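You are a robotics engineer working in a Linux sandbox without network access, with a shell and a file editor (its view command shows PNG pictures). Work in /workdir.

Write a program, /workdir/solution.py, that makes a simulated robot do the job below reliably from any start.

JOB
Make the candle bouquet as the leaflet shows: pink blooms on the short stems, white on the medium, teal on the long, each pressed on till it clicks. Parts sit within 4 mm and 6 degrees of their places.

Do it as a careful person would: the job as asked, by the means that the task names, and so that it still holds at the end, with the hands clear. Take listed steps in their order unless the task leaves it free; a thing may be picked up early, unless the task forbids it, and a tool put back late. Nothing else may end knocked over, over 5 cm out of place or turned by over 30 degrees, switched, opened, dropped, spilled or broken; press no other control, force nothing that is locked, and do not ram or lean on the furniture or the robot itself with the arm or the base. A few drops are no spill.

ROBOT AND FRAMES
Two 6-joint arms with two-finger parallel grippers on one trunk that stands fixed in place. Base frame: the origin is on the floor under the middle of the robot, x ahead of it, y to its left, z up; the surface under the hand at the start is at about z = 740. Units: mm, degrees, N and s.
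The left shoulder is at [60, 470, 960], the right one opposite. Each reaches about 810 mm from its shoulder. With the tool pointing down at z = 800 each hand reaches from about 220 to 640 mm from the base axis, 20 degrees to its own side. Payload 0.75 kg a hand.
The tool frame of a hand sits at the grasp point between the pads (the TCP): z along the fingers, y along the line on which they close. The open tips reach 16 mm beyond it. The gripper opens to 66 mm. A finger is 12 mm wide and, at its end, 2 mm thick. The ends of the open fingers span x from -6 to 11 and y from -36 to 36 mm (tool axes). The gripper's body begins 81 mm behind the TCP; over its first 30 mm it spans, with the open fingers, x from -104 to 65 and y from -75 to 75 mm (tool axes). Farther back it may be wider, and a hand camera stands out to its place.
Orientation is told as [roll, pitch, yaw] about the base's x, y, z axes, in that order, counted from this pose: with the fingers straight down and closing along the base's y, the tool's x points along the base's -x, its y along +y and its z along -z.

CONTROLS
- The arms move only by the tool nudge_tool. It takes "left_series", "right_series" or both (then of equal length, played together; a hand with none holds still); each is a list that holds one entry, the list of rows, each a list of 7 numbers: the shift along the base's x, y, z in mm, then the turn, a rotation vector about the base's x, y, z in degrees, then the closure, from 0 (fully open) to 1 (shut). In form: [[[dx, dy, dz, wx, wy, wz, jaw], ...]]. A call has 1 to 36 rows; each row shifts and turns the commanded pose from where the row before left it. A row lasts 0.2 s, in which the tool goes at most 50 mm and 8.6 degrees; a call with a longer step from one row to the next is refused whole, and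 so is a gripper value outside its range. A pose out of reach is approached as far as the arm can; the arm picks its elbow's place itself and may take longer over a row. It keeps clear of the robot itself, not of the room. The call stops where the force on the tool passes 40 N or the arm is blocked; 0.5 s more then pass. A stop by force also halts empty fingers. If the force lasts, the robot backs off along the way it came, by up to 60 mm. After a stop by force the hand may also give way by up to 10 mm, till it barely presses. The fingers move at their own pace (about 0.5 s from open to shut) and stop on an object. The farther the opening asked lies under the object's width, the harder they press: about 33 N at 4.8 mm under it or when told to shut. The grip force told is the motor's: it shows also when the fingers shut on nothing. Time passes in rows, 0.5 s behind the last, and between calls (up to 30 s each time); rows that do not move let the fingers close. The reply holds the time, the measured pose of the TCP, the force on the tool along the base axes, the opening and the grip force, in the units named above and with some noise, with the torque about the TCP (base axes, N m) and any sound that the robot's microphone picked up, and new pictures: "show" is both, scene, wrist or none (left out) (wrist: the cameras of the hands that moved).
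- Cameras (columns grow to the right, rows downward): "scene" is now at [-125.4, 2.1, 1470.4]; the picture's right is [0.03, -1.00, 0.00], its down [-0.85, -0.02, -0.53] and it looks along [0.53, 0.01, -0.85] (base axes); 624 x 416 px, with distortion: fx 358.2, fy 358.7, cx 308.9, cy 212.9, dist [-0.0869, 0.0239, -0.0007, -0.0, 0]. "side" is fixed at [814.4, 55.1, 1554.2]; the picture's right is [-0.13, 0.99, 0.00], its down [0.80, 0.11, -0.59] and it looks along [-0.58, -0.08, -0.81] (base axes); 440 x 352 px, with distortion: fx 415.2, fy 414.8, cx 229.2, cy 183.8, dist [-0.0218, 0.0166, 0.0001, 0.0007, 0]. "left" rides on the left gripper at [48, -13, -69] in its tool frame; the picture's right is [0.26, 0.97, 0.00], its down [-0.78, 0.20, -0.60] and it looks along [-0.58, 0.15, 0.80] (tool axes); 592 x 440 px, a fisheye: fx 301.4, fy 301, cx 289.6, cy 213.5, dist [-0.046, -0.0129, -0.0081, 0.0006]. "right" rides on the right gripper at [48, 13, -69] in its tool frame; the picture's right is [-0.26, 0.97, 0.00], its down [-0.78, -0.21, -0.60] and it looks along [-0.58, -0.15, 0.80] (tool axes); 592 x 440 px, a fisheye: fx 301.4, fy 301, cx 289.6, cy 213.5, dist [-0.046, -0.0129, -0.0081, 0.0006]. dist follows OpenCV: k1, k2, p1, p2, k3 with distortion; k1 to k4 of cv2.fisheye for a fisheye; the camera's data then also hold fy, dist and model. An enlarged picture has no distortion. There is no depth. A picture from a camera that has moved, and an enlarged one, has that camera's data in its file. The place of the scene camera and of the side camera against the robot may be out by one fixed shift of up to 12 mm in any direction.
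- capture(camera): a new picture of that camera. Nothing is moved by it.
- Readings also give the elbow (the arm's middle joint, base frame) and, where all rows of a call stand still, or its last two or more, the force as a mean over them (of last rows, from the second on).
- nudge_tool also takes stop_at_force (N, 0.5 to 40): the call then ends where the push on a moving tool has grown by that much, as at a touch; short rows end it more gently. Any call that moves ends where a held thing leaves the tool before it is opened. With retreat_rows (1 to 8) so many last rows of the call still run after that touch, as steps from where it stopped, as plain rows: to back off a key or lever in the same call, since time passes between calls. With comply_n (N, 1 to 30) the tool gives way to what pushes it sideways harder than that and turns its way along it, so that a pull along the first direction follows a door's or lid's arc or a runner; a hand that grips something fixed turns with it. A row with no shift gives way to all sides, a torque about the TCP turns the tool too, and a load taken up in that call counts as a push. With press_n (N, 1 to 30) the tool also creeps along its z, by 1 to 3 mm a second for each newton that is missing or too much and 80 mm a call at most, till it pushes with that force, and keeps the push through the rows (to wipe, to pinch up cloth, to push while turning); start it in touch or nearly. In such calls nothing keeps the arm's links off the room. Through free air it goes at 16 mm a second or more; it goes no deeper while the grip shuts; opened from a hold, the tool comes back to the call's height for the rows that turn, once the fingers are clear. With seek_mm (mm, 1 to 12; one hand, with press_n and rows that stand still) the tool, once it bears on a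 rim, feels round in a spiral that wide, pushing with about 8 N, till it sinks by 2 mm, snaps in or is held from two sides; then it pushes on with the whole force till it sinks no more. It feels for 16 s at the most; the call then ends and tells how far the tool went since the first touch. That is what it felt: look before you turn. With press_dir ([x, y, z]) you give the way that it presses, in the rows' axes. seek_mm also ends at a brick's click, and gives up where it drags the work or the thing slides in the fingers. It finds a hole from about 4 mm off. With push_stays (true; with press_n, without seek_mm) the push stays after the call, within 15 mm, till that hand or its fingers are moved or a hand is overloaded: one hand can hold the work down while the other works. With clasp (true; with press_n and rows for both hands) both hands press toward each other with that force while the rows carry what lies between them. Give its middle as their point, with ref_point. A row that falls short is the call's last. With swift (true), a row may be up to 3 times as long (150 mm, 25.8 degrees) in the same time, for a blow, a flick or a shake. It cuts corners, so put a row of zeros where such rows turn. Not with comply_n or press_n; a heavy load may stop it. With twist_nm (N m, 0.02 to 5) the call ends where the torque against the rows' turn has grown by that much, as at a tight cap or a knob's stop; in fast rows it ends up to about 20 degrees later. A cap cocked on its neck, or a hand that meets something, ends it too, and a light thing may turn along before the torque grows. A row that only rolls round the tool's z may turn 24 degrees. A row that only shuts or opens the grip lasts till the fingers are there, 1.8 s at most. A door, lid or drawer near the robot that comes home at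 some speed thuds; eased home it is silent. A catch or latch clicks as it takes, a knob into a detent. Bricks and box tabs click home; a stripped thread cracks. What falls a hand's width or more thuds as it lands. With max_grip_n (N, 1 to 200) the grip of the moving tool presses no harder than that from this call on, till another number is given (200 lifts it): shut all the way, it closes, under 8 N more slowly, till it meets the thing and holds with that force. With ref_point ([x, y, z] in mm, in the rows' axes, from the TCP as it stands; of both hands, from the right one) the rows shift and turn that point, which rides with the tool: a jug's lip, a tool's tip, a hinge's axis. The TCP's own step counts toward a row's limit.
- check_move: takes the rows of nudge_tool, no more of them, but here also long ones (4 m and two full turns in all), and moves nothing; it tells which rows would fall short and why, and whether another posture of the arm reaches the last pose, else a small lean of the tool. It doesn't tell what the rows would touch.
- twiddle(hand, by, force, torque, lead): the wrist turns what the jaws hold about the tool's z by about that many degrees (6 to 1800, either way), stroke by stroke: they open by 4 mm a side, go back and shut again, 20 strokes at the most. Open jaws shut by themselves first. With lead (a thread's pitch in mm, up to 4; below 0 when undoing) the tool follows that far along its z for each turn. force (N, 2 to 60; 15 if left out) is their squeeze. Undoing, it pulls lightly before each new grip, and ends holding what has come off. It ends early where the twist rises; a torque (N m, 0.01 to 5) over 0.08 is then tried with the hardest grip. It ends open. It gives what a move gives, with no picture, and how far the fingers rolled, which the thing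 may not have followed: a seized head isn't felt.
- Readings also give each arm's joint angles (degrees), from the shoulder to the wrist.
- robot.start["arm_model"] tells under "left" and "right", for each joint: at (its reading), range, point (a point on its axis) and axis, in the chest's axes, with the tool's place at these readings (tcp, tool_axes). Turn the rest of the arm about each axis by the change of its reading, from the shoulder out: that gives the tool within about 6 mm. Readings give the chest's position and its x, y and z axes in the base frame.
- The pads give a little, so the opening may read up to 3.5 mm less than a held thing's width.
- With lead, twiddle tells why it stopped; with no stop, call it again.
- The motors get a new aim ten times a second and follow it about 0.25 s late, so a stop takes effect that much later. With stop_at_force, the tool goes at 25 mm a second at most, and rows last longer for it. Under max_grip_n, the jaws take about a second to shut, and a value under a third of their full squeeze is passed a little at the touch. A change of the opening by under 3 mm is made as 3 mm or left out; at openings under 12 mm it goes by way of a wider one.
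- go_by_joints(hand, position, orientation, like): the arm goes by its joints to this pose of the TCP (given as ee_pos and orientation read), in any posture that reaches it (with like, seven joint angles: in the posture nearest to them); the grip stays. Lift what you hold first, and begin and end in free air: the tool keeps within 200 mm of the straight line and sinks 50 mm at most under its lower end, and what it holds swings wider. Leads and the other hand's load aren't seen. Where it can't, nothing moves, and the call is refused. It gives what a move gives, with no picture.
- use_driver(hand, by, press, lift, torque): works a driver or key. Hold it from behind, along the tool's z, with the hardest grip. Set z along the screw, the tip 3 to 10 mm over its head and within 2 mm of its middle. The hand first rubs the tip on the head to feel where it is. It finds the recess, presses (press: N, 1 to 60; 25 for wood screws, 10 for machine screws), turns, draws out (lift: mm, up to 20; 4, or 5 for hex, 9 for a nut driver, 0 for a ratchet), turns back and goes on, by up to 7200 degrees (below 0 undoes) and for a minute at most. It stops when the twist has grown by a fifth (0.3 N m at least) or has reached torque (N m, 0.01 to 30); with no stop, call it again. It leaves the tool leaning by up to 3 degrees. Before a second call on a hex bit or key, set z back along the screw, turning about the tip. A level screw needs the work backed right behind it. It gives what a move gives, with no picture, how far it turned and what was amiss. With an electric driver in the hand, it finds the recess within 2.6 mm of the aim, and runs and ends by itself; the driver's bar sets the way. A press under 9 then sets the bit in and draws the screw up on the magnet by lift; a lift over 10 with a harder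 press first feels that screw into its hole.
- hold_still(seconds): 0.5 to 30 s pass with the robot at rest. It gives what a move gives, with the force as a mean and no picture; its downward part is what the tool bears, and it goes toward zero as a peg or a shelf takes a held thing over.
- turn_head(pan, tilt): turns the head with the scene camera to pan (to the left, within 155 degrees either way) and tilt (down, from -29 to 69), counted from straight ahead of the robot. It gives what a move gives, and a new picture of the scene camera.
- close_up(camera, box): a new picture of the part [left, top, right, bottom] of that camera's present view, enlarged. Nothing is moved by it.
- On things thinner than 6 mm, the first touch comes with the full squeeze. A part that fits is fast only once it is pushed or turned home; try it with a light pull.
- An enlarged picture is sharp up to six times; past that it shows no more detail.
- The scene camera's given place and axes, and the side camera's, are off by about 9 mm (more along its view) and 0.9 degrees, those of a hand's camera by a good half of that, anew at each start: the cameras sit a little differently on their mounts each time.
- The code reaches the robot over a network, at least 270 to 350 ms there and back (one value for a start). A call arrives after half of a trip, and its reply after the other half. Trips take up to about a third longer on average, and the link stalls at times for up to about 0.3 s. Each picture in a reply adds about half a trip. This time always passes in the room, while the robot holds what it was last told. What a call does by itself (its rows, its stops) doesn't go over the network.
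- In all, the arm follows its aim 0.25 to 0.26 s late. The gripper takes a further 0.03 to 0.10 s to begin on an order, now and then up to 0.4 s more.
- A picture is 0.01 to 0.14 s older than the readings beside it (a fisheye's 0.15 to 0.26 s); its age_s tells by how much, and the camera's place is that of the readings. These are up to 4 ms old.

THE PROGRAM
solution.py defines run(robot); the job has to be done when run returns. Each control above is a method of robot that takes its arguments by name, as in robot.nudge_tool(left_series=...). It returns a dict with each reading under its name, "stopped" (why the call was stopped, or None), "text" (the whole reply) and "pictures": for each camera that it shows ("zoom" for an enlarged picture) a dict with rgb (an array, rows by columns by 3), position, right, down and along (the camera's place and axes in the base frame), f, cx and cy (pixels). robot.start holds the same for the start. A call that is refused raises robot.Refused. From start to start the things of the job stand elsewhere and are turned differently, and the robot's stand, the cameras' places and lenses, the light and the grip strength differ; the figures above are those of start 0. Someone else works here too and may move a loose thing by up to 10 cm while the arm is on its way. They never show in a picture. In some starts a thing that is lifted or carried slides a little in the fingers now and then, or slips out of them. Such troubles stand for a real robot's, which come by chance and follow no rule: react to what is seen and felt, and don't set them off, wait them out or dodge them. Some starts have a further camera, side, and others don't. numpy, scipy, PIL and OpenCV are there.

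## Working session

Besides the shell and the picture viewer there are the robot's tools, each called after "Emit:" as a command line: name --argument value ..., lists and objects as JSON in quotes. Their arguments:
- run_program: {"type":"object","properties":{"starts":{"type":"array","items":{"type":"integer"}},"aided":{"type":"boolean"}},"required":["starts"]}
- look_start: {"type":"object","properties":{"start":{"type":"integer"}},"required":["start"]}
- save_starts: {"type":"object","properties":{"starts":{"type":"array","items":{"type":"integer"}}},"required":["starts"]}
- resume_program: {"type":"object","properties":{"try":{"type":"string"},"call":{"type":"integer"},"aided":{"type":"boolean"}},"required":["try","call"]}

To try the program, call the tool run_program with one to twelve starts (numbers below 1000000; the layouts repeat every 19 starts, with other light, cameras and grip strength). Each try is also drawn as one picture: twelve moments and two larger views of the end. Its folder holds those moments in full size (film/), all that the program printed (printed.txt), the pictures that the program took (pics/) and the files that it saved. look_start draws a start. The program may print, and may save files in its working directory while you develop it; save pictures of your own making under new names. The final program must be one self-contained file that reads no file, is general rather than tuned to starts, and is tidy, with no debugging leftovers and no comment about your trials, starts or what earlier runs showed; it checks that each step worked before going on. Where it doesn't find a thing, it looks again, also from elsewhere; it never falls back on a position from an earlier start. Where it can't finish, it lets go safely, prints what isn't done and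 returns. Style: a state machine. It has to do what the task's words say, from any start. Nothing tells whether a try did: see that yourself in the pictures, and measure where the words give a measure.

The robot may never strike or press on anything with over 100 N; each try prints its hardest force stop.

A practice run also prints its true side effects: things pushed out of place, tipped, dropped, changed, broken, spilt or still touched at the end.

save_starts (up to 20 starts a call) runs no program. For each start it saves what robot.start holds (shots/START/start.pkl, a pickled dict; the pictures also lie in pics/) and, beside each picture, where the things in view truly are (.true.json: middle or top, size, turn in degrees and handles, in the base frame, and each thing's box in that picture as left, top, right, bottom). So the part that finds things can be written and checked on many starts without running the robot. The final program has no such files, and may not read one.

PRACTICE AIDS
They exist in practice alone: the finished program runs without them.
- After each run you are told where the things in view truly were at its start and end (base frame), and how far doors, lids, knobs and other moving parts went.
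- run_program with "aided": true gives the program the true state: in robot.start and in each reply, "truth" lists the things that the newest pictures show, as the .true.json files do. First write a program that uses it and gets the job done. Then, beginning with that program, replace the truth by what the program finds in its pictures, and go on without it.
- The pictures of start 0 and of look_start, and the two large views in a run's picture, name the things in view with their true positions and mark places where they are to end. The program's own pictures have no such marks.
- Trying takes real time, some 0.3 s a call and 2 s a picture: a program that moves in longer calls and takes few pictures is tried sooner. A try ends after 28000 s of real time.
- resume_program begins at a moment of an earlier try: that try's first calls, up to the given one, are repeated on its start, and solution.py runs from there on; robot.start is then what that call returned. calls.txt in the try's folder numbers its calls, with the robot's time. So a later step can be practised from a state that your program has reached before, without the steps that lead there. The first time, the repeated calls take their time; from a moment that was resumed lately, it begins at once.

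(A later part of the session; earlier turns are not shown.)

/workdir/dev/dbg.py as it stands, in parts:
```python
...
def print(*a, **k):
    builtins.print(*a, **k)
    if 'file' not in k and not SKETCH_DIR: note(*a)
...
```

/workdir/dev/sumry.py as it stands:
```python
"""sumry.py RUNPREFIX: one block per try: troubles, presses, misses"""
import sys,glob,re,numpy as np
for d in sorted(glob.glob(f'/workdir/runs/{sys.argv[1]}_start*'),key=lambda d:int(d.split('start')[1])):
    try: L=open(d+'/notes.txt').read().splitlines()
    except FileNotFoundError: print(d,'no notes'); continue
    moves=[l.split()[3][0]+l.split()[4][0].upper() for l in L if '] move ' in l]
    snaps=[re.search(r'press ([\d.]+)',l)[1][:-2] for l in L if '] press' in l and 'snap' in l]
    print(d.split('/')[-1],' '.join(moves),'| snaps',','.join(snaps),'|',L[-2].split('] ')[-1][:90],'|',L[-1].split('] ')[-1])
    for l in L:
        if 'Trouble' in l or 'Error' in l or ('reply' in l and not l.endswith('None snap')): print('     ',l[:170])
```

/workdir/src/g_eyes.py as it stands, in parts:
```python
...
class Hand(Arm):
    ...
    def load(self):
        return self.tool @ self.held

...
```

```bash
cd /workdir; python3 dev/sumry.py 015 | cut -c1-150 | grep -v "isn't seen anywhere"; python3 - <<'EOF'
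import pickle,glob,numpy as np
for d in sorted(glob.glob('/workdir/runs/01[45]_start*')):
    log=pickle.load(open(d+'/log.pkl','rb')); out=[]; cur=None
    for i,(n,kw,r) in enumerate(log):
        if n!='nudge_tool' or isinstance(r,str): continue
        h=next(iter(kw))[:-7]
        if kw[h+'_series'][0][-1][6]==1 and r[h+'_grip_width']>30:
            if cur is None: cur=[h[0],0,0,99]; out.append(cur)
            cur[1]=max(cur[1],r[h+'_gripper_force']); cur[2]=max(cur[2],round(float(r[h+'_force'][2]))); cur[3]=min(cur[3],r[h+'_grip_width'])
        else: cur=None
    print(d[-11:],out)
EOF
```

```text
015_start0 sL sL pL pR mL mL wR wR lL tR | snaps 19,16,19,19,16 | The bouquet is finished. | cpu 64 calls 413 time 707.3
015_start1 sR sR pR pR mR mL wR wR lL tR | snaps 16,16,16,16,16 | The bouquet is finished. | cpu 70 calls 429 time 728.8
      [96 191s] Trouble: the planter isn't where it was seen
015_start3 sR sL pL pR pR mL mL wR wR lL tL | snaps 16,16,19,19,16 | The bouquet is finished. | cpu 74 calls 456 time 780.2
      [138 269s] Trouble: the pink part isn't where it was seen
      [170 322s] Trouble: the bloom doesn't click home
015_start4 sL sL pR pR mL mL wR wL lL tR | snaps 19,13,16,19,13 | The bouquet is finished. | cpu 66 calls 442 time 749.5
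015_start6 sR sR pR pR pR pR mR mL wR wR wR wR lL tL | snaps 16,16,13,16,16 | The bouquet is finished. | cpu 89 calls 456 time 842.6
      [105 225s] Trouble: the pink part isn't where it was seen
      [151 317s] Trouble: the pink part isn't where it was seen
      [288 556s] Trouble: the white part isn't where it was seen
      [330 635s] Trouble: the white part isn't where it was seen
015_start7 sL sL pL pR mL mL wR wR lL tR | snaps 16,16,16,16,16 | The bouquet is finished. | cpu 60 calls 418 time 719.9
015_start8 sL sL pL pL mL mL wL wR lL tR | snaps 16,19,19,16,16 | The bouquet is finished. | cpu 60 calls 418 time 731.5
015_start9 sR sL pR pR mL mL wR wR lL tR | snaps 16,13,16,13,16 | The bouquet is finished. | cpu 65 calls 403 time 680.0
015_start10 sL sL pR pL mL mL wR wL lL tR | snaps 16,16,16,19,16 | The bouquet is finished. | cpu 62 calls 431 time 758.6
015_start11 sL sL pL pR mL mL wL wL lL tR tR | snaps 13,16,16,19,19 | The bouquet is finished. | cpu 63 calls 443 time 742.3
      [393 663s] Trouble: the teal part isn't where it was seen
015_start12 sL sL pR pR mL mL | snaps 16,16 | Not done: medium stem, white bloom, white bloom, long stem, teal bloom | cpu 70 calls 426 time 724.1
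      [202 372s] Trouble: the stem doesn't go into its hole
      [216 399s]    reply nudge_tool None thud, thud, thud
015_start14 sR sL pR pR mL mL wR wR wR lL tR | snaps 13,13,16,16,19 | The bouquet is finished. | cpu 76 calls 420 time 725.7
      [253 463s] Trouble: the white part isn't where it was seen
014_start13 [['r', 30.6, 15, 41.5], ['r', 30.3, 18, 41.3], ['r', 29.9, 19, 41.5], ['r', 30.1, 19, 41.0], ['r', 30.0, 22, 41.0]]
/014_start2 [['r', 25.5, 16, 43.5], ['l', 25.5, 18, 43.8], ['l', 25.4, 14, 43.7], ['l', 25.6, 21, 44.3], ['r', 25.5, 17, 43.9], ['l', 25.8, 19, 43.8]]
/014_start5 [['r', 29.9, 20, 41.5], ['r', 29.7, 16, 41.8], ['r', 29.8, 18, 41.5], ['r', 29.4, 20, 41.1], ['r', 30.2, 18, 41.8]]
/015_start0 [['l', 31.3, 20, 40.7], ['r', 31.3, 19, 40.7], ['r', 32.3, 22, 41.6], ['r', 32.4, 21, 42.0], ['r', 32.6, 19, 41.6]]
/015_start1 [['r', 26.7, 20, 43.7], ['r', 26.6, 18, 44.0], ['r', 26.3, 18, 44.0], ['r', 26.7, 17, 44.0], ['r', 26.7, 16, 42.8]]
015_start10 [['r', 28.8, 17, 42.0], ['l', 28.4, 19, 42.3], ['r', 28.5, 18, 42.0], ['l', 28.6, 20, 42.3], ['r', 28.7, 18, 42.0]]
015_start11 [['l', 28.3, 16, 42.6], ['r', 28.3, 19, 43.7], ['l', 28.5, 18, 43.7], ['l', 28.4, 21, 43.7], ['r', 28.5, 19, 43.1]]
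015_start12 [['r', 31.5, 18, 43.4], ['r', 31.4, 19, 43.0]]
015_start14 [['r', 32.5, 14, 42.2], ['r', 33.2, 16, 42.2], ['r', 33.4, 17, 42.6], ['r', 33.5, 16, 43.7], ['r', 33.3, 19, 42.6]]
/015_start3 [['l', 30.9, 18, 41.0], ['r', 31.5, 16, 41.5], ['r', 31.4, 20, 42.2], ['r', 31.3, 20, 41.1], ['r', 31.3, 21, 41.1], ['l', 31.1, 17, 41.1]]
/015_start4 [['r', 30.4, 22, 40.9], ['r', 29.9, 16, 41.5], ['r', 30.3, 18, 41.5], ['l', 30.6, 20, 41.2], ['r', 30.8, 16, 41.2]]
/015_start6 [['r', 29.6, 17, 41.8], ['r', 29.9, 17, 41.2], ['r', 29.7, 15, 41.8], ['r', 30.3, 18, 41.4], ['l', 30.7, 16, 41.6]]
/015_start7 [['l', 30.6, 18, 43.1], ['r', 30.7, 18, 42.1], ['r', 29.7, 18, 41.0], ['r', 30.7, 18, 43.2], ['r', 30.4, 17, 42.8]]
/015_start8 [['l', 28.4, 18, 43.5], ['l', 28.7, 20, 42.8], ['l', 28.6, 22, 43.5], ['r', 28.5, 18, 43.8], ['r', 28.3, 16, 43.8]]
/015_start9 [['r', 25.3, 18, 43.6], ['r', 25.4, 16, 43.6], ['r', 25.2, 20, 43.6], ['r', 25.4, 16, 43.6], ['r', 25.3, 18, 42.9]]
```

```bash
cd /workdir && grep -n "Trouble" runs/015_start12/notes.txt | head -1; awk -F'[[ ]' '$2>=196 && $2<=290' runs/015_start12/notes.txt | grep -v "planter\|errors" | grep -B32 -A6 "doesn't go into" | cut -c1-150
```

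```text
217:[202 372s] Trouble: the stem doesn't go into its hole
[196 360s] stem [ 0.7  -2.13 -1.16 -0.79 -0.12  0.  ] 100 0.46 [0.11 0.16 0.24 1.24 0.55 1.  ]
[196 360s] drift [18.88 -8.23  0.65] match 0.87 spread 0.18 trim [ 4.06 -6.01 -2.96]
[196 360s]    stem error [ 4.44 -7.87  0.95] tilt 0.59 9
[196 360s] miss 7.0 [-0.28  0.91 -2.04] 0.59
[197 364s] sink -10.0 [0.77 0.06 0.59] [-2.7  3.7  2.4]
[199 364s] stem [-1.45  1.78  0.    0.24  0.61  0.  ] 66 0.4 [0.24 0.48 0.5  1.52 0.68 1.  ]
[200 368s] sink -34.0 [ 2.15 -5.89  9.46] [ 2.6 -3.9  6.8]
[201 370s] sink -34.0 [ 2.05 -5.48  9.16] [ 0.8 -2.3 12.4]
[202 372s] sink -34.0 [ 1.95 -5.64  8.75] [-0.6 -2.1 16.3]
[202 372s] Trouble: the stem doesn't go into its hole
[202 372s] == RECOVER
[206 379s] == SURVEY
[215 392s] == PLAN
[215 392s] move medium left ('slot', 3) 4 30.0 -58.87 -71.57 0.35
[215 392s] == FETCH
[216 399s]    reply nudge_tool None thud, thud, thud
```

```bash
cd /workdir && wc -l src/*.py && cat src/a_head.py src/b_arm.py
```

```text
   90 src/a_head.py
  159 src/b_arm.py
  293 src/c_vision.py
  140 src/d_parts.py
   96 src/e_scene.py
  331 src/f_plan.py
  207 src/g_eyes.py
  502 src/h_job.py
 1818 total
"""Builds the candle bouquet: stems into the planter, blooms onto the stems, in the leaflet's order."""
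import copy
import enum
import itertools

import cv2
import numpy as np
from scipy.ndimage import map_coordinates
from scipy.spatial.transform import Rotation

# ---------------------------------------------------------------- small geometry (mm, degrees)

UP = np.array([0.0, 0.0, 1.0])
TOOL_DOWN = np.diag([-1.0, 1.0, -1.0])


def rot(vector):
    return cv2.Rodrigues(np.radians(np.asarray(vector, float)))[0]


def rotvec(matrix):
    return np.degrees(Rotation.from_matrix(matrix).as_rotvec())


def unit(v):
    return v / np.maximum(np.linalg.norm(v, axis=-1, keepdims=True), 1e-9)


def wrap(angle, period=360.0):
    return (angle + period / 2) % period - period / 2


def heading(azimuth):
    angle = np.radians(azimuth)
    return np.stack([np.cos(angle), np.sin(angle), 0 * angle], axis=-1)


def azimuth_of(v):
    return np.degrees(np.arctan2(v[1], v[0]))


def angle_between(a, b):
    return np.degrees(np.arccos(np.clip(unit(a) @ unit(b), -1, 1)))


def turn_onto(a, b):
    """The smallest rotation that takes direction a to direction b."""
    return rot(unit(np.cross(a, b)) * angle_between(a, b))


def attitude(azimuth, tilt):
    """Tool axes with level jaws and the fingers leaning by tilt from straight down toward azimuth."""
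    azimuth, tilt = np.broadcast_arrays(azimuth, np.radians(tilt))
    fingers = np.sin(tilt)[..., None] * heading(azimuth) - np.cos(tilt)[..., None] * UP
    jaws = heading(azimuth + 90.0)
    return np.stack([np.cross(jaws, fingers), jaws, fingers], axis=-1)


class Pose:
    """A rigid placement: a @ b chains placements, a(points) maps points."""

    def __init__(self, p=(0, 0, 0), R=np.eye(3)):
        self.p, self.R = np.array(p, float), np.array(R, float)

    def __matmul__(self, other):
        return Pose(self(other.p), self.R @ other.R)

    def __call__(self, points):
        return np.asarray(points, float) @ self.R.T + self.p

    def inv(self):
        return Pose(-self.p @ self.R, self.R.T)

    def shifted(self, d):
        return Pose(self.p + d, self.R)

    def nudged(self, x):
        """Shifted by x[:3] and turned about its own origin by x[3:], along the outer axes."""
        return Pose(self.p + x[:3], rot(x[3:6]) @ self.R)

    def turned(self, R):
        return Pose(self.p, R @ self.R)

    def minus(self, other):
        return np.r_[self.p - other.p, rotvec(self.R @ other.R.T)]


class Trouble(Exception):
    """A step didn't work; it may be tried again."""


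# ---------------------------------------------------------------- arms

HANDS = ("left", "right")
SIDE = {"left": 1.0, "right": -1.0}
OTHER = {"left": "right", "right": "left"}
SHOULDER = {"left": np.array([60.0, 470.0, 960.0]), "right": np.array([60.0, -470.0, 960.0])}
UPPER_ARM, FOREARM, HAND_LENGTH, ELBOW_OFFSET = 305.85, 300.0, 199.7, 11.23
LONGEST_REACH = 589.0
FLANGE = np.array([[0.0, 0.0, 1.0], [0.0, 1.0, 0.0], [-1.0, 0.0, 0.0]])
JOINT_LOW = np.array([-165.0, -95.0, 15.0, -160.0, 10.0, -165.0])
JOINT_HIGH = np.array([165.0, 68.5, 165.0, 160.0, 117.0, 165.0])
FRICTION_BAND = np.array([0.14, 0.85, 0.38, 0.15, 0.2, 0.15])
STIFFNESS = np.array([1.15, 4.2, 6.4, 0.6, 1.8, 0.6])  # N m per degree
FULL_OPENING = 66.0


def elbow_of(hand, q):
    waist, lean = np.radians(-SIDE[hand] * q[..., 0]), np.radians(q[..., 1] + ELBOW_OFFSET)
    return SHOULDER[hand] + UPPER_ARM * np.stack([np.cos(waist) * np.sin(lean), np.sin(waist) * np.sin(lean), np.cos(lean)], axis=-1)


def wrist_of(pose):
    return pose.p - HAND_LENGTH * pose.R[..., 2]


def spare_reach(hand, pose):
    return LONGEST_REACH - np.linalg.norm(wrist_of(pose) - SHOULDER[hand], axis=-1)


def forward(hand, q):
    """The tool's pose at joint angles q."""
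    s = SIDE[hand]
    forearm = rot([0, 0, -s * q[0]]) @ rot([0, q[1] + q[2] - 90, 0])
    R = forearm @ rot([-s * q[3], 0, 0]) @ rot([0, q[4], 0]) @ rot([-s * q[5], 0, 0]) @ FLANGE
    return Pose(elbow_of(hand, q) + FOREARM * forearm[:, 0] + HAND_LENGTH * R[:, 2], R)


def inverse(hand, pose):
    """Joint angles for one pose or many, with the elbow up and the wrist bent forward; NaN beyond the arm's length."""
    s, w = SIDE[hand], wrist_of(pose) - SHOULDER[hand]
    d = np.linalg.norm(w, axis=-1)
    d = np.where((d > 30) & (d < UPPER_ARM + FOREARM), d, np.nan)
    waist = np.arctan2(w[..., 1], w[..., 0])
    lean = np.arctan2(np.hypot(w[..., 0], w[..., 1]), w[..., 2]) - np.arccos((UPPER_ARM**2 + d * d - FOREARM**2) / (2 * UPPER_ARM * d))
    bend = np.arccos((d * d - UPPER_ARM**2 - FOREARM**2) / (2 * UPPER_ARM * FOREARM))
    across = np.stack([-np.sin(waist), np.cos(waist), 0 * waist], axis=-1)
    along = np.stack([np.cos(waist) * np.sin(lean + bend), np.sin(waist) * np.sin(lean + bend), np.cos(lean + bend)], axis=-1)
    M = np.stack([along, across, np.cross(along, across)], axis=-2) @ pose.R @ FLANGE.T
    q = np.stack([-s * waist, lean, bend, -s * np.arctan2(M[..., 1, 0], -M[..., 2, 0]),
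                  np.arccos(np.clip(M[..., 0, 0], -1, 1)), -s * np.arctan2(M[..., 0, 1], M[..., 0, 2])], axis=-1)
    return np.degrees(q) + [0, -ELBOW_OFFSET, ELBOW_OFFSET, 0, 0, 0]


def reaches(hand, pose):
    q = inverse(hand, pose)
    return np.all((q > JOINT_LOW) & (q < JOINT_HIGH), axis=-1) & (spare_reach(hand, pose) > 0)


class Arm:
    """One arm. Its joints are springs that stick, so commands lead them by a friction band and by the load."""

    def __init__(self, robot, name):
        self.robot, self.name = robot, name
        self.slack, self.opening, self.sounds = np.zeros(6), FULL_OPENING, ""
        self.read(robot.start)

    def band(self, q):
        """The shoulder sticks the more, the farther the arm reaches out."""
        return FRICTION_BAND * [1, np.linalg.norm((forward(self.name, q).p - SHOULDER[self.name])[:2]) / 560, 1, 1, 1, 1]

    def read(self, reply):
        key = self.name + "_"
        turn = Rotation.from_euler("xyz", reply[key + "orientation"], degrees=True).as_matrix()
        self.pose = Pose(reply[key + "ee_pos"], turn @ TOOL_DOWN)
        told = np.array(reply[key + "joint angles"])[[0, 1, 3, 4, 5, 6]]
        exact = inverse(self.name, self.pose)
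        self.q = exact if np.abs(exact - told).max() < 1.0 else told
        self.width = reply[key + "grip_width"]
        self.force = np.array(reply.get(key + "mean force", reply[key + "force"]))
        self.sounds += str(reply.get("heard", ""))
        return reply

    def play(self, rows):
        """A move that is cut short leaves the command at the measured pose."""
        rows = [[float(v) for v in row] + [1 - self.opening / FULL_OPENING] for row in rows]
        try:
            reply = self.read(self.robot.nudge_tool(**{self.name + "_series": [rows]}))
        except self.robot.Refused as refusal:
            raise Trouble(f"the {self.name} arm's move was refused: {refusal}")
        if reply["stopped"] or any("out of reach" in key for key in reply):
            self.slack = np.zeros(6)
            raise Trouble(f"the {self.name} arm's move ended early: {reply['stopped'] or 'out of reach'}")

    def grip(self, opening):
        if opening != self.opening or abs(self.width - opening) > 3:
            self.opening = opening
            self.play([np.zeros(6)] * 2)

    def follow(self, path):
        """Goes through these joint angles, one to a row, and learns from where it ends."""
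        if np.isnan(path).any():
            raise Trouble(f"the {self.name} arm doesn't reach")
        q, slack, band = self.q, self.slack, self.band(path[-1])
        command, rows = forward(self.name, q + slack), []
        for previous, waypoint in zip([q, *path], path):
            slack = np.where(np.abs(waypoint - previous) > 0.04 / len(path), band * np.sign(waypoint - previous), slack)
            following = forward(self.name, waypoint + slack)
            rows.append(following.minus(command))
            command = following
        self.play(rows + [np.zeros(6)])
        lead = path[-1] + slack - self.q
        slack = np.where((self.q - q) * np.sign(slack) > 0.15, slack, np.clip(lead, -band, band))
        self.slack = slack + 0.4 * np.clip(lead - slack, -0.4, 0.4) * (np.abs(path[-1] - q).max() < 12)

    def swing(self, q):
        """Turns all joints evenly to these angles."""
        poses = [forward(self.name, waypoint) for waypoint in np.linspace(self.q, q, 11)]
        count = 10 * max(rows_for(b.minus(a), 25.0, 5.0) for a, b in zip(poses, poses[1:]))
        path = np.linspace(self.q, q, int(count) + 3)[1:]
        for part in np.array_split(path, len(path) // 35 + 1):
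            self.follow(part)

    def line(self, goal, stride=16.0):
        """Goes straight to a pose, by stride mm a row."""
        way = goal.minus(self.pose)
        count = int(np.clip(np.ceil(rows_for(way, stride, 3.0)), 2, 35))
        self.follow(np.array([inverse(self.name, self.pose.nudged(way * step / count)) for step in range(1, count + 1)]))

    def settle(self, goal, within, stride=16.0):
        for _ in range(3):
            self.line(goal, stride)
            miss = goal.minus(self.pose)
            if np.linalg.norm(miss[:3] * [1, 1, 0.5]) < within and np.linalg.norm(miss[3:]) < max(within, 1.0):
                break

    def lean(self, command):
        """Moves the command from where it leads the joints now to these joint angles."""
        self.play([forward(self.name, command).minus(forward(self.name, self.q + self.slack)) / 3] * 3 + [np.zeros(6)] * 2)
        self.slack = command - self.q

    def push(self, aim, force):
        """Bears straight down with about this force, at the place and in the attitude of aim."""
        q = inverse(self.name, Pose([*aim.p[:2], self.pose.p[2]], aim.R))
        pose = forward(self.name, q)
        levers = np.array([forward(self.name, q + 0.01 * e).p[2] - pose.p[2] for e in np.eye(6)]) * np.degrees(0.1)
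        sinking = inverse(self.name, pose.shifted(-2 * UP)) - q
        self.lean(q - force * levers / STIFFNESS + 0.8 * self.band(q) * np.clip(sinking / 0.05, -1, 1))

    def relax(self):
        self.lean(self.q)

    def heard_click(self):
        return "snap" in self.sounds or "click" in self.sounds


def rows_for(way, stride, turn):
    return max(np.linalg.norm(way[:3]) / stride, np.linalg.norm(way[3:]) / turn)
```

```bash
cd /workdir && cat src/g_eyes.py
```

```text
# ---------------------------------------------------------------- the head and the hands with their cameras

HEAD_TILT = 54.0
GRIP_WIDTHS = {"stem": (2.5, 9.0), "bloom": (35.0, 49.0)}
FINE_REACHES = [3.0, 2.5, 2.0, 1.2, 0.8, 0.6]


class Head:
    """The scene camera. Once corrected, its frame is the one in which the table is described."""

    def __init__(self, robot):
        self.robot, self.optics, self.view = robot, Optics(), None

    @property
    def eye(self):
        return self.view.cam.p

    def face(self, pan=0.0, tilt=HEAD_TILT):
        self.view = View(self.robot.turn_head(pan=pan, tilt=tilt)["pictures"]["scene"], self.optics)

    def correct(self, seen, true):
        """Moves the camera's assumed place so that a thing seen at one pose lies at the other."""
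        cam = true @ seen.inv() @ self.view.cam
        self.optics.mount, self.view.cam = self.optics.mount @ self.view.cam.inv() @ cam, cam

    def zoom(self, points):
        return enlarge(self.robot, "scene", self.view, points, self.optics)

    def panorama(self):
        area = table_grid(20.0, TABLE_Z)
        return stitch([self.zoom(half.reshape(-1, 3)) for half in np.array_split(area, 2, axis=1)], self.optics)


class Hand(Arm):
    """An arm with its camera. Its readings lean some degrees off the truth; tool is the pose with that lean trimmed away."""

    def __init__(self, robot, name):
        super().__init__(robot, name)
        self.optics, self.trim = Optics(), np.eye(3)
        self.lens = View(robot.start["pictures"][name], Optics()).within(self.pose)
        self.finger_views, self.calibrated = [self.lens], False
        self.part = self.held = None
        self.exits = []

    @property
    def tool(self):
        return Pose(self.pose.p, self.pose.R @ self.trim)

    @property
    def load(self):
        return self.tool @ self.held

    def reading_for(self, tool):
        return Pose(tool.p, tool.R @ self.trim.T)

    def go(self, tool, within=3.0, stride=16.0):
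        self.settle(self.reading_for(tool), within, stride)

    def leave(self):
        """Goes out into free air through the poses that were noted for it, the last noted first."""
        while self.exits:
            self.line(self.exits.pop(), 10.0)

    def holds(self):
        least, most = GRIP_WIDTHS["stem" if self.part in STEM_LENGTH else "bloom"]
        return self.opening == 0 and least < self.width < most

    def retrim(self, turn):
        self.trim = self.pose.R.T @ turn @ self.tool.R

    def level_by(self, upright):
        """Trims the lean so that a thing seen at this pose stands upright, and gives the thing's pose after that."""
        seen = self.tool.inv() @ upright
        self.retrim(turn_onto(upright.R[:, 2], UP))
        return self.tool @ seen

    def bringing(self, tool, foot, axis=UP):
        """The pose, in about the attitude of tool, that brings the held part's foot to this point and its axis this way."""
        R = turn_onto(tool.R @ self.held.R[:, 2], axis) @ tool.R
        return Pose(foot - R @ self.held.p, R)

    def spheres(self):
        """Spheres in the tool frame that cover the hand and what it holds."""
        spheres = hand_spheres(self.name, self.width)
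        if self.part in STEM_LENGTH:
            heights = np.linspace(3, STEM_LENGTH[self.part] - 8, 12)
            return np.vstack([spheres, np.c_[self.held(np.outer(heights, UP)), np.full(12, 6.0)]])
        return np.vstack([spheres, np.c_[self.held(ring(9, 14, 6)[0]), np.full(6, 15.0)]]) if self.part else spheres

    def look(self):
        return View(self.robot.capture(camera=self.name)["pictures"][self.name], self.optics).within(self.pose @ self.tool.inv())

    def zoom(self, points):
        return enlarge(self.robot, self.name, self.lens, self.tool.inv()(points), self.optics).within(self.pose @ self.tool.inv())

    def calibrate(self):
        """Finds how the camera sits on its mount from the open fingers, seen here and at the places before."""
        self.finger_views.append(View(self.robot.capture(camera=self.name)["pictures"][self.name], Optics()).within(self.pose))
        first = self.finger_views[0]
        shifts = shifts_across(first, np.zeros(3), 12, 1.5, np.arange(-15, 16, 5))
        start, _ = best_shift(self.finger_views, finger_outlines, [Pose()], shifts, gap=1.0)
        fit = Fit(self.finger_views, finger_outlines, start, [6, 6, 6, 0.6, 0.6, 0.6], [3, 2, 1.2, 0.8, 0.8])
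        note("mount", self.name, fit.pose.minus(Pose()), fit.count, fit.share)  # DBG
        if fit.count >= 50:
            self.optics.mount, self.lens, self.calibrated = first.cam.inv() @ fit.pose.inv() @ first.cam, first.within(fit.pose), True


def around(point, radius, low, high):
    """Points that span an upright cylinder."""
    return point + np.vstack([ring(radius, low, 12)[0], ring(radius, high, 12)[0]])


def fit_stem(views, kind, guess, spread, low, high=np.inf, reaches=FINE_REACHES):
    """A stem's fit by its part between two heights; spread is in mm at the middle of that part and in degrees."""
    outlines_from, middle = stem_outlines(STEM_LENGTH[kind], low, high), (low + min(high, STEM_LENGTH[kind])) / 2
    lever = np.eye(6)
    lever[:3, 3:] = np.cross(np.eye(3), -middle * np.radians(guess.R[:, 2])).T
    fit = Fit(views, outlines_from, guess, lever @ np.diag(np.square(spread)) @ lever.T, reaches)
    note("stem", fit.pose.minus(guess), fit.count, fit.share, np.sqrt(np.diag(fit.covariance)))  # DBG
    sketch("stem", views, fit.pose, outlines_from)  # DBG
    return fit


def spot_racked_stem(hand, table, slot):
    """The rough pose of a stem in the rack, told from its neighbours by matching the whole row."""
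    view, shifts = hand.look(), shift_grid(36, 2.0, np.arange(-15, 16, 5))
    matches = 0
    for index, kind in table.racked.items():
        top = stem_outlines(STEM_LENGTH[kind], STEM_LENGTH[kind] - 40, spacing=3.0)
        if abs(index - slot) <= 2:
            matches += shift_matches([view], top, Pose(table.slot(index)), shifts, 2.5) * (1.0 if index == slot else 0.3)
    guess, kind = Pose(table.slot(slot) + shifts[np.argmax(matches)]), table.racked[slot]
    note("rack shift", shifts[np.argmax(matches)], np.max(matches))  # DBG
    fit = fit_stem([view], kind, guess, [6, 6, 6, 3, 3, 1], max(RACK_HEIGHT, STEM_LENGTH[kind] - 80), reaches=[4, 3, 2, 1.5, 1])
    return fit.pose if fit.share > 0.45 else None


def see_stem(hand, kind, guess, low):
    """The exact pose of a stem's upper end, which lies within a few mm of the guess."""
    length = STEM_LENGTH[kind]
    view = hand.zoom(guess(around(np.zeros(3), 12, low, length + 5)))
    top = stem_outlines(length, max(low, length - 35), spacing=2.0)
    guess, _ = best_shift([view], top, [guess], shifts_across(view, guess([0, 0, length - 12]), 7, 1.0), gap=1.5)
    fit = fit_stem([view], kind, guess, [4, 4, 4, 2, 2, 1], low)
    return fit.pose if fit.share > 0.45 else None


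def spot_planted_stem(hand, kind, guess):
    """The pose of a planted stem whose top lies somewhere below the hand."""
    length = STEM_LENGTH[kind]
    view = hand.zoom(guess(around(np.zeros(3), 35, length - 55, length + 10)))
    top = stem_outlines(length, length - 35, spacing=2.0)
    guess, match = best_shift([view], top, [guess], shift_grid(28, 1.5, np.arange(-16, 17, 4)), gap=1.5)
    note("top match", match)  # DBG
    fit = fit_stem([view], kind, guess, [6, 6, 6, 3, 3, 1], length - 52)
    return fit.pose if fit.share > 0.5 else None


def stem_stands(view, kind, foot):
    length = STEM_LENGTH[kind]
    shifts = shifts_across(view, foot + length * UP, 5, 1.0)
    return best_shift([view], stem_outlines(length, length - 40), [Pose(foot)], shifts, gap=1.2)[1] > 0.7


def fit_bloom(view, outlines_from, guess, spread):
    lever = np.eye(6)
    lever[:3, 3:] = np.cross(np.eye(3), -DISC_HEIGHT * np.radians(guess.R[:, 2])).T
    fit = Fit([view], outlines_from, guess, lever @ np.diag(np.square(spread)) @ lever.T, [2.5, 1.5, 1.0, 0.6, 0.4, 0.4])
    note("bloom", fit.pose.minus(guess), fit.count, fit.share, np.sqrt(np.diag(fit.covariance)))  # DBG
    sketch("bloom", [view], fit.pose, outlines_from)  # DBG
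    return fit


def see_bloom(hand, colour, foot, reach):
    """The exact pose of an upright bloom that stands within reach mm of this point."""
    view = hand.zoom(around(foot, reach + BLOOM_RADIUS, 10, WICK_HEIGHT))
    feet = foot + shifts_across(view, foot + DISC_HEIGHT * UP, reach, 1.0)
    likeness = bloom_likeness(view, colour, feet)
    if likeness.max() < 0.3:
        return None
    guess = Pose(feet[likeness.argmax()])
    shifts = shifts_across(view, guess.p + DISC_HEIGHT * UP, 4, 0.5, np.linspace(-0.6, 0.6, 7) * reach)
    guess, _ = best_shift([view], disc_outlines, [guess], shifts, gap=0.8)
    fit = fit_bloom(view, disc_outlines, guess, [6, 6, 6, 1, 1, 1])
    return fit.pose if fit.share > 0.4 else None


def see_held(hand):
    """Measures how the part lies between the fingers, where it may have slid or swung."""
    load, pitches = hand.load, (0, -5, 5, -10, 10, -16, 16)
    guesses = [hand.tool @ Pose(R=rot([0, pitch, 0])) @ hand.held for pitch in pitches]
    slides = np.array([(x, 0, z) for x in np.arange(-12, 13) for z in np.arange(-12, 13)]) @ hand.tool.R.T
    if hand.part in STEM_LENGTH:
        length = STEM_LENGTH[hand.part]
        view = hand.zoom(load(around(np.zeros(3), 15, length - 85, length + 8)))
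        guess, _ = best_shift([view], stem_outlines(length, length - 85, spacing=3.0), guesses, slides, gap=1.0)
        fit = fit_stem([view], hand.part, guess, [3, 3, 3, 2, 2, 1], length - 85)
    else:
        view = hand.zoom(load(around(np.zeros(3), 24, -6, WICK_HEIGHT)))
        guess, _ = best_shift([view], bloom_outlines, guesses, slides, gap=0.8)
        fit = fit_bloom(view, bloom_outlines, guess, [3, 3, 3, 3, 3, 1])
    if fit.share > 0.35:
        note("held change", (hand.tool.inv() @ fit.pose).minus(hand.held))  # DBG
        hand.held = hand.tool.inv() @ fit.pose
    return fit.share > 0.35
```

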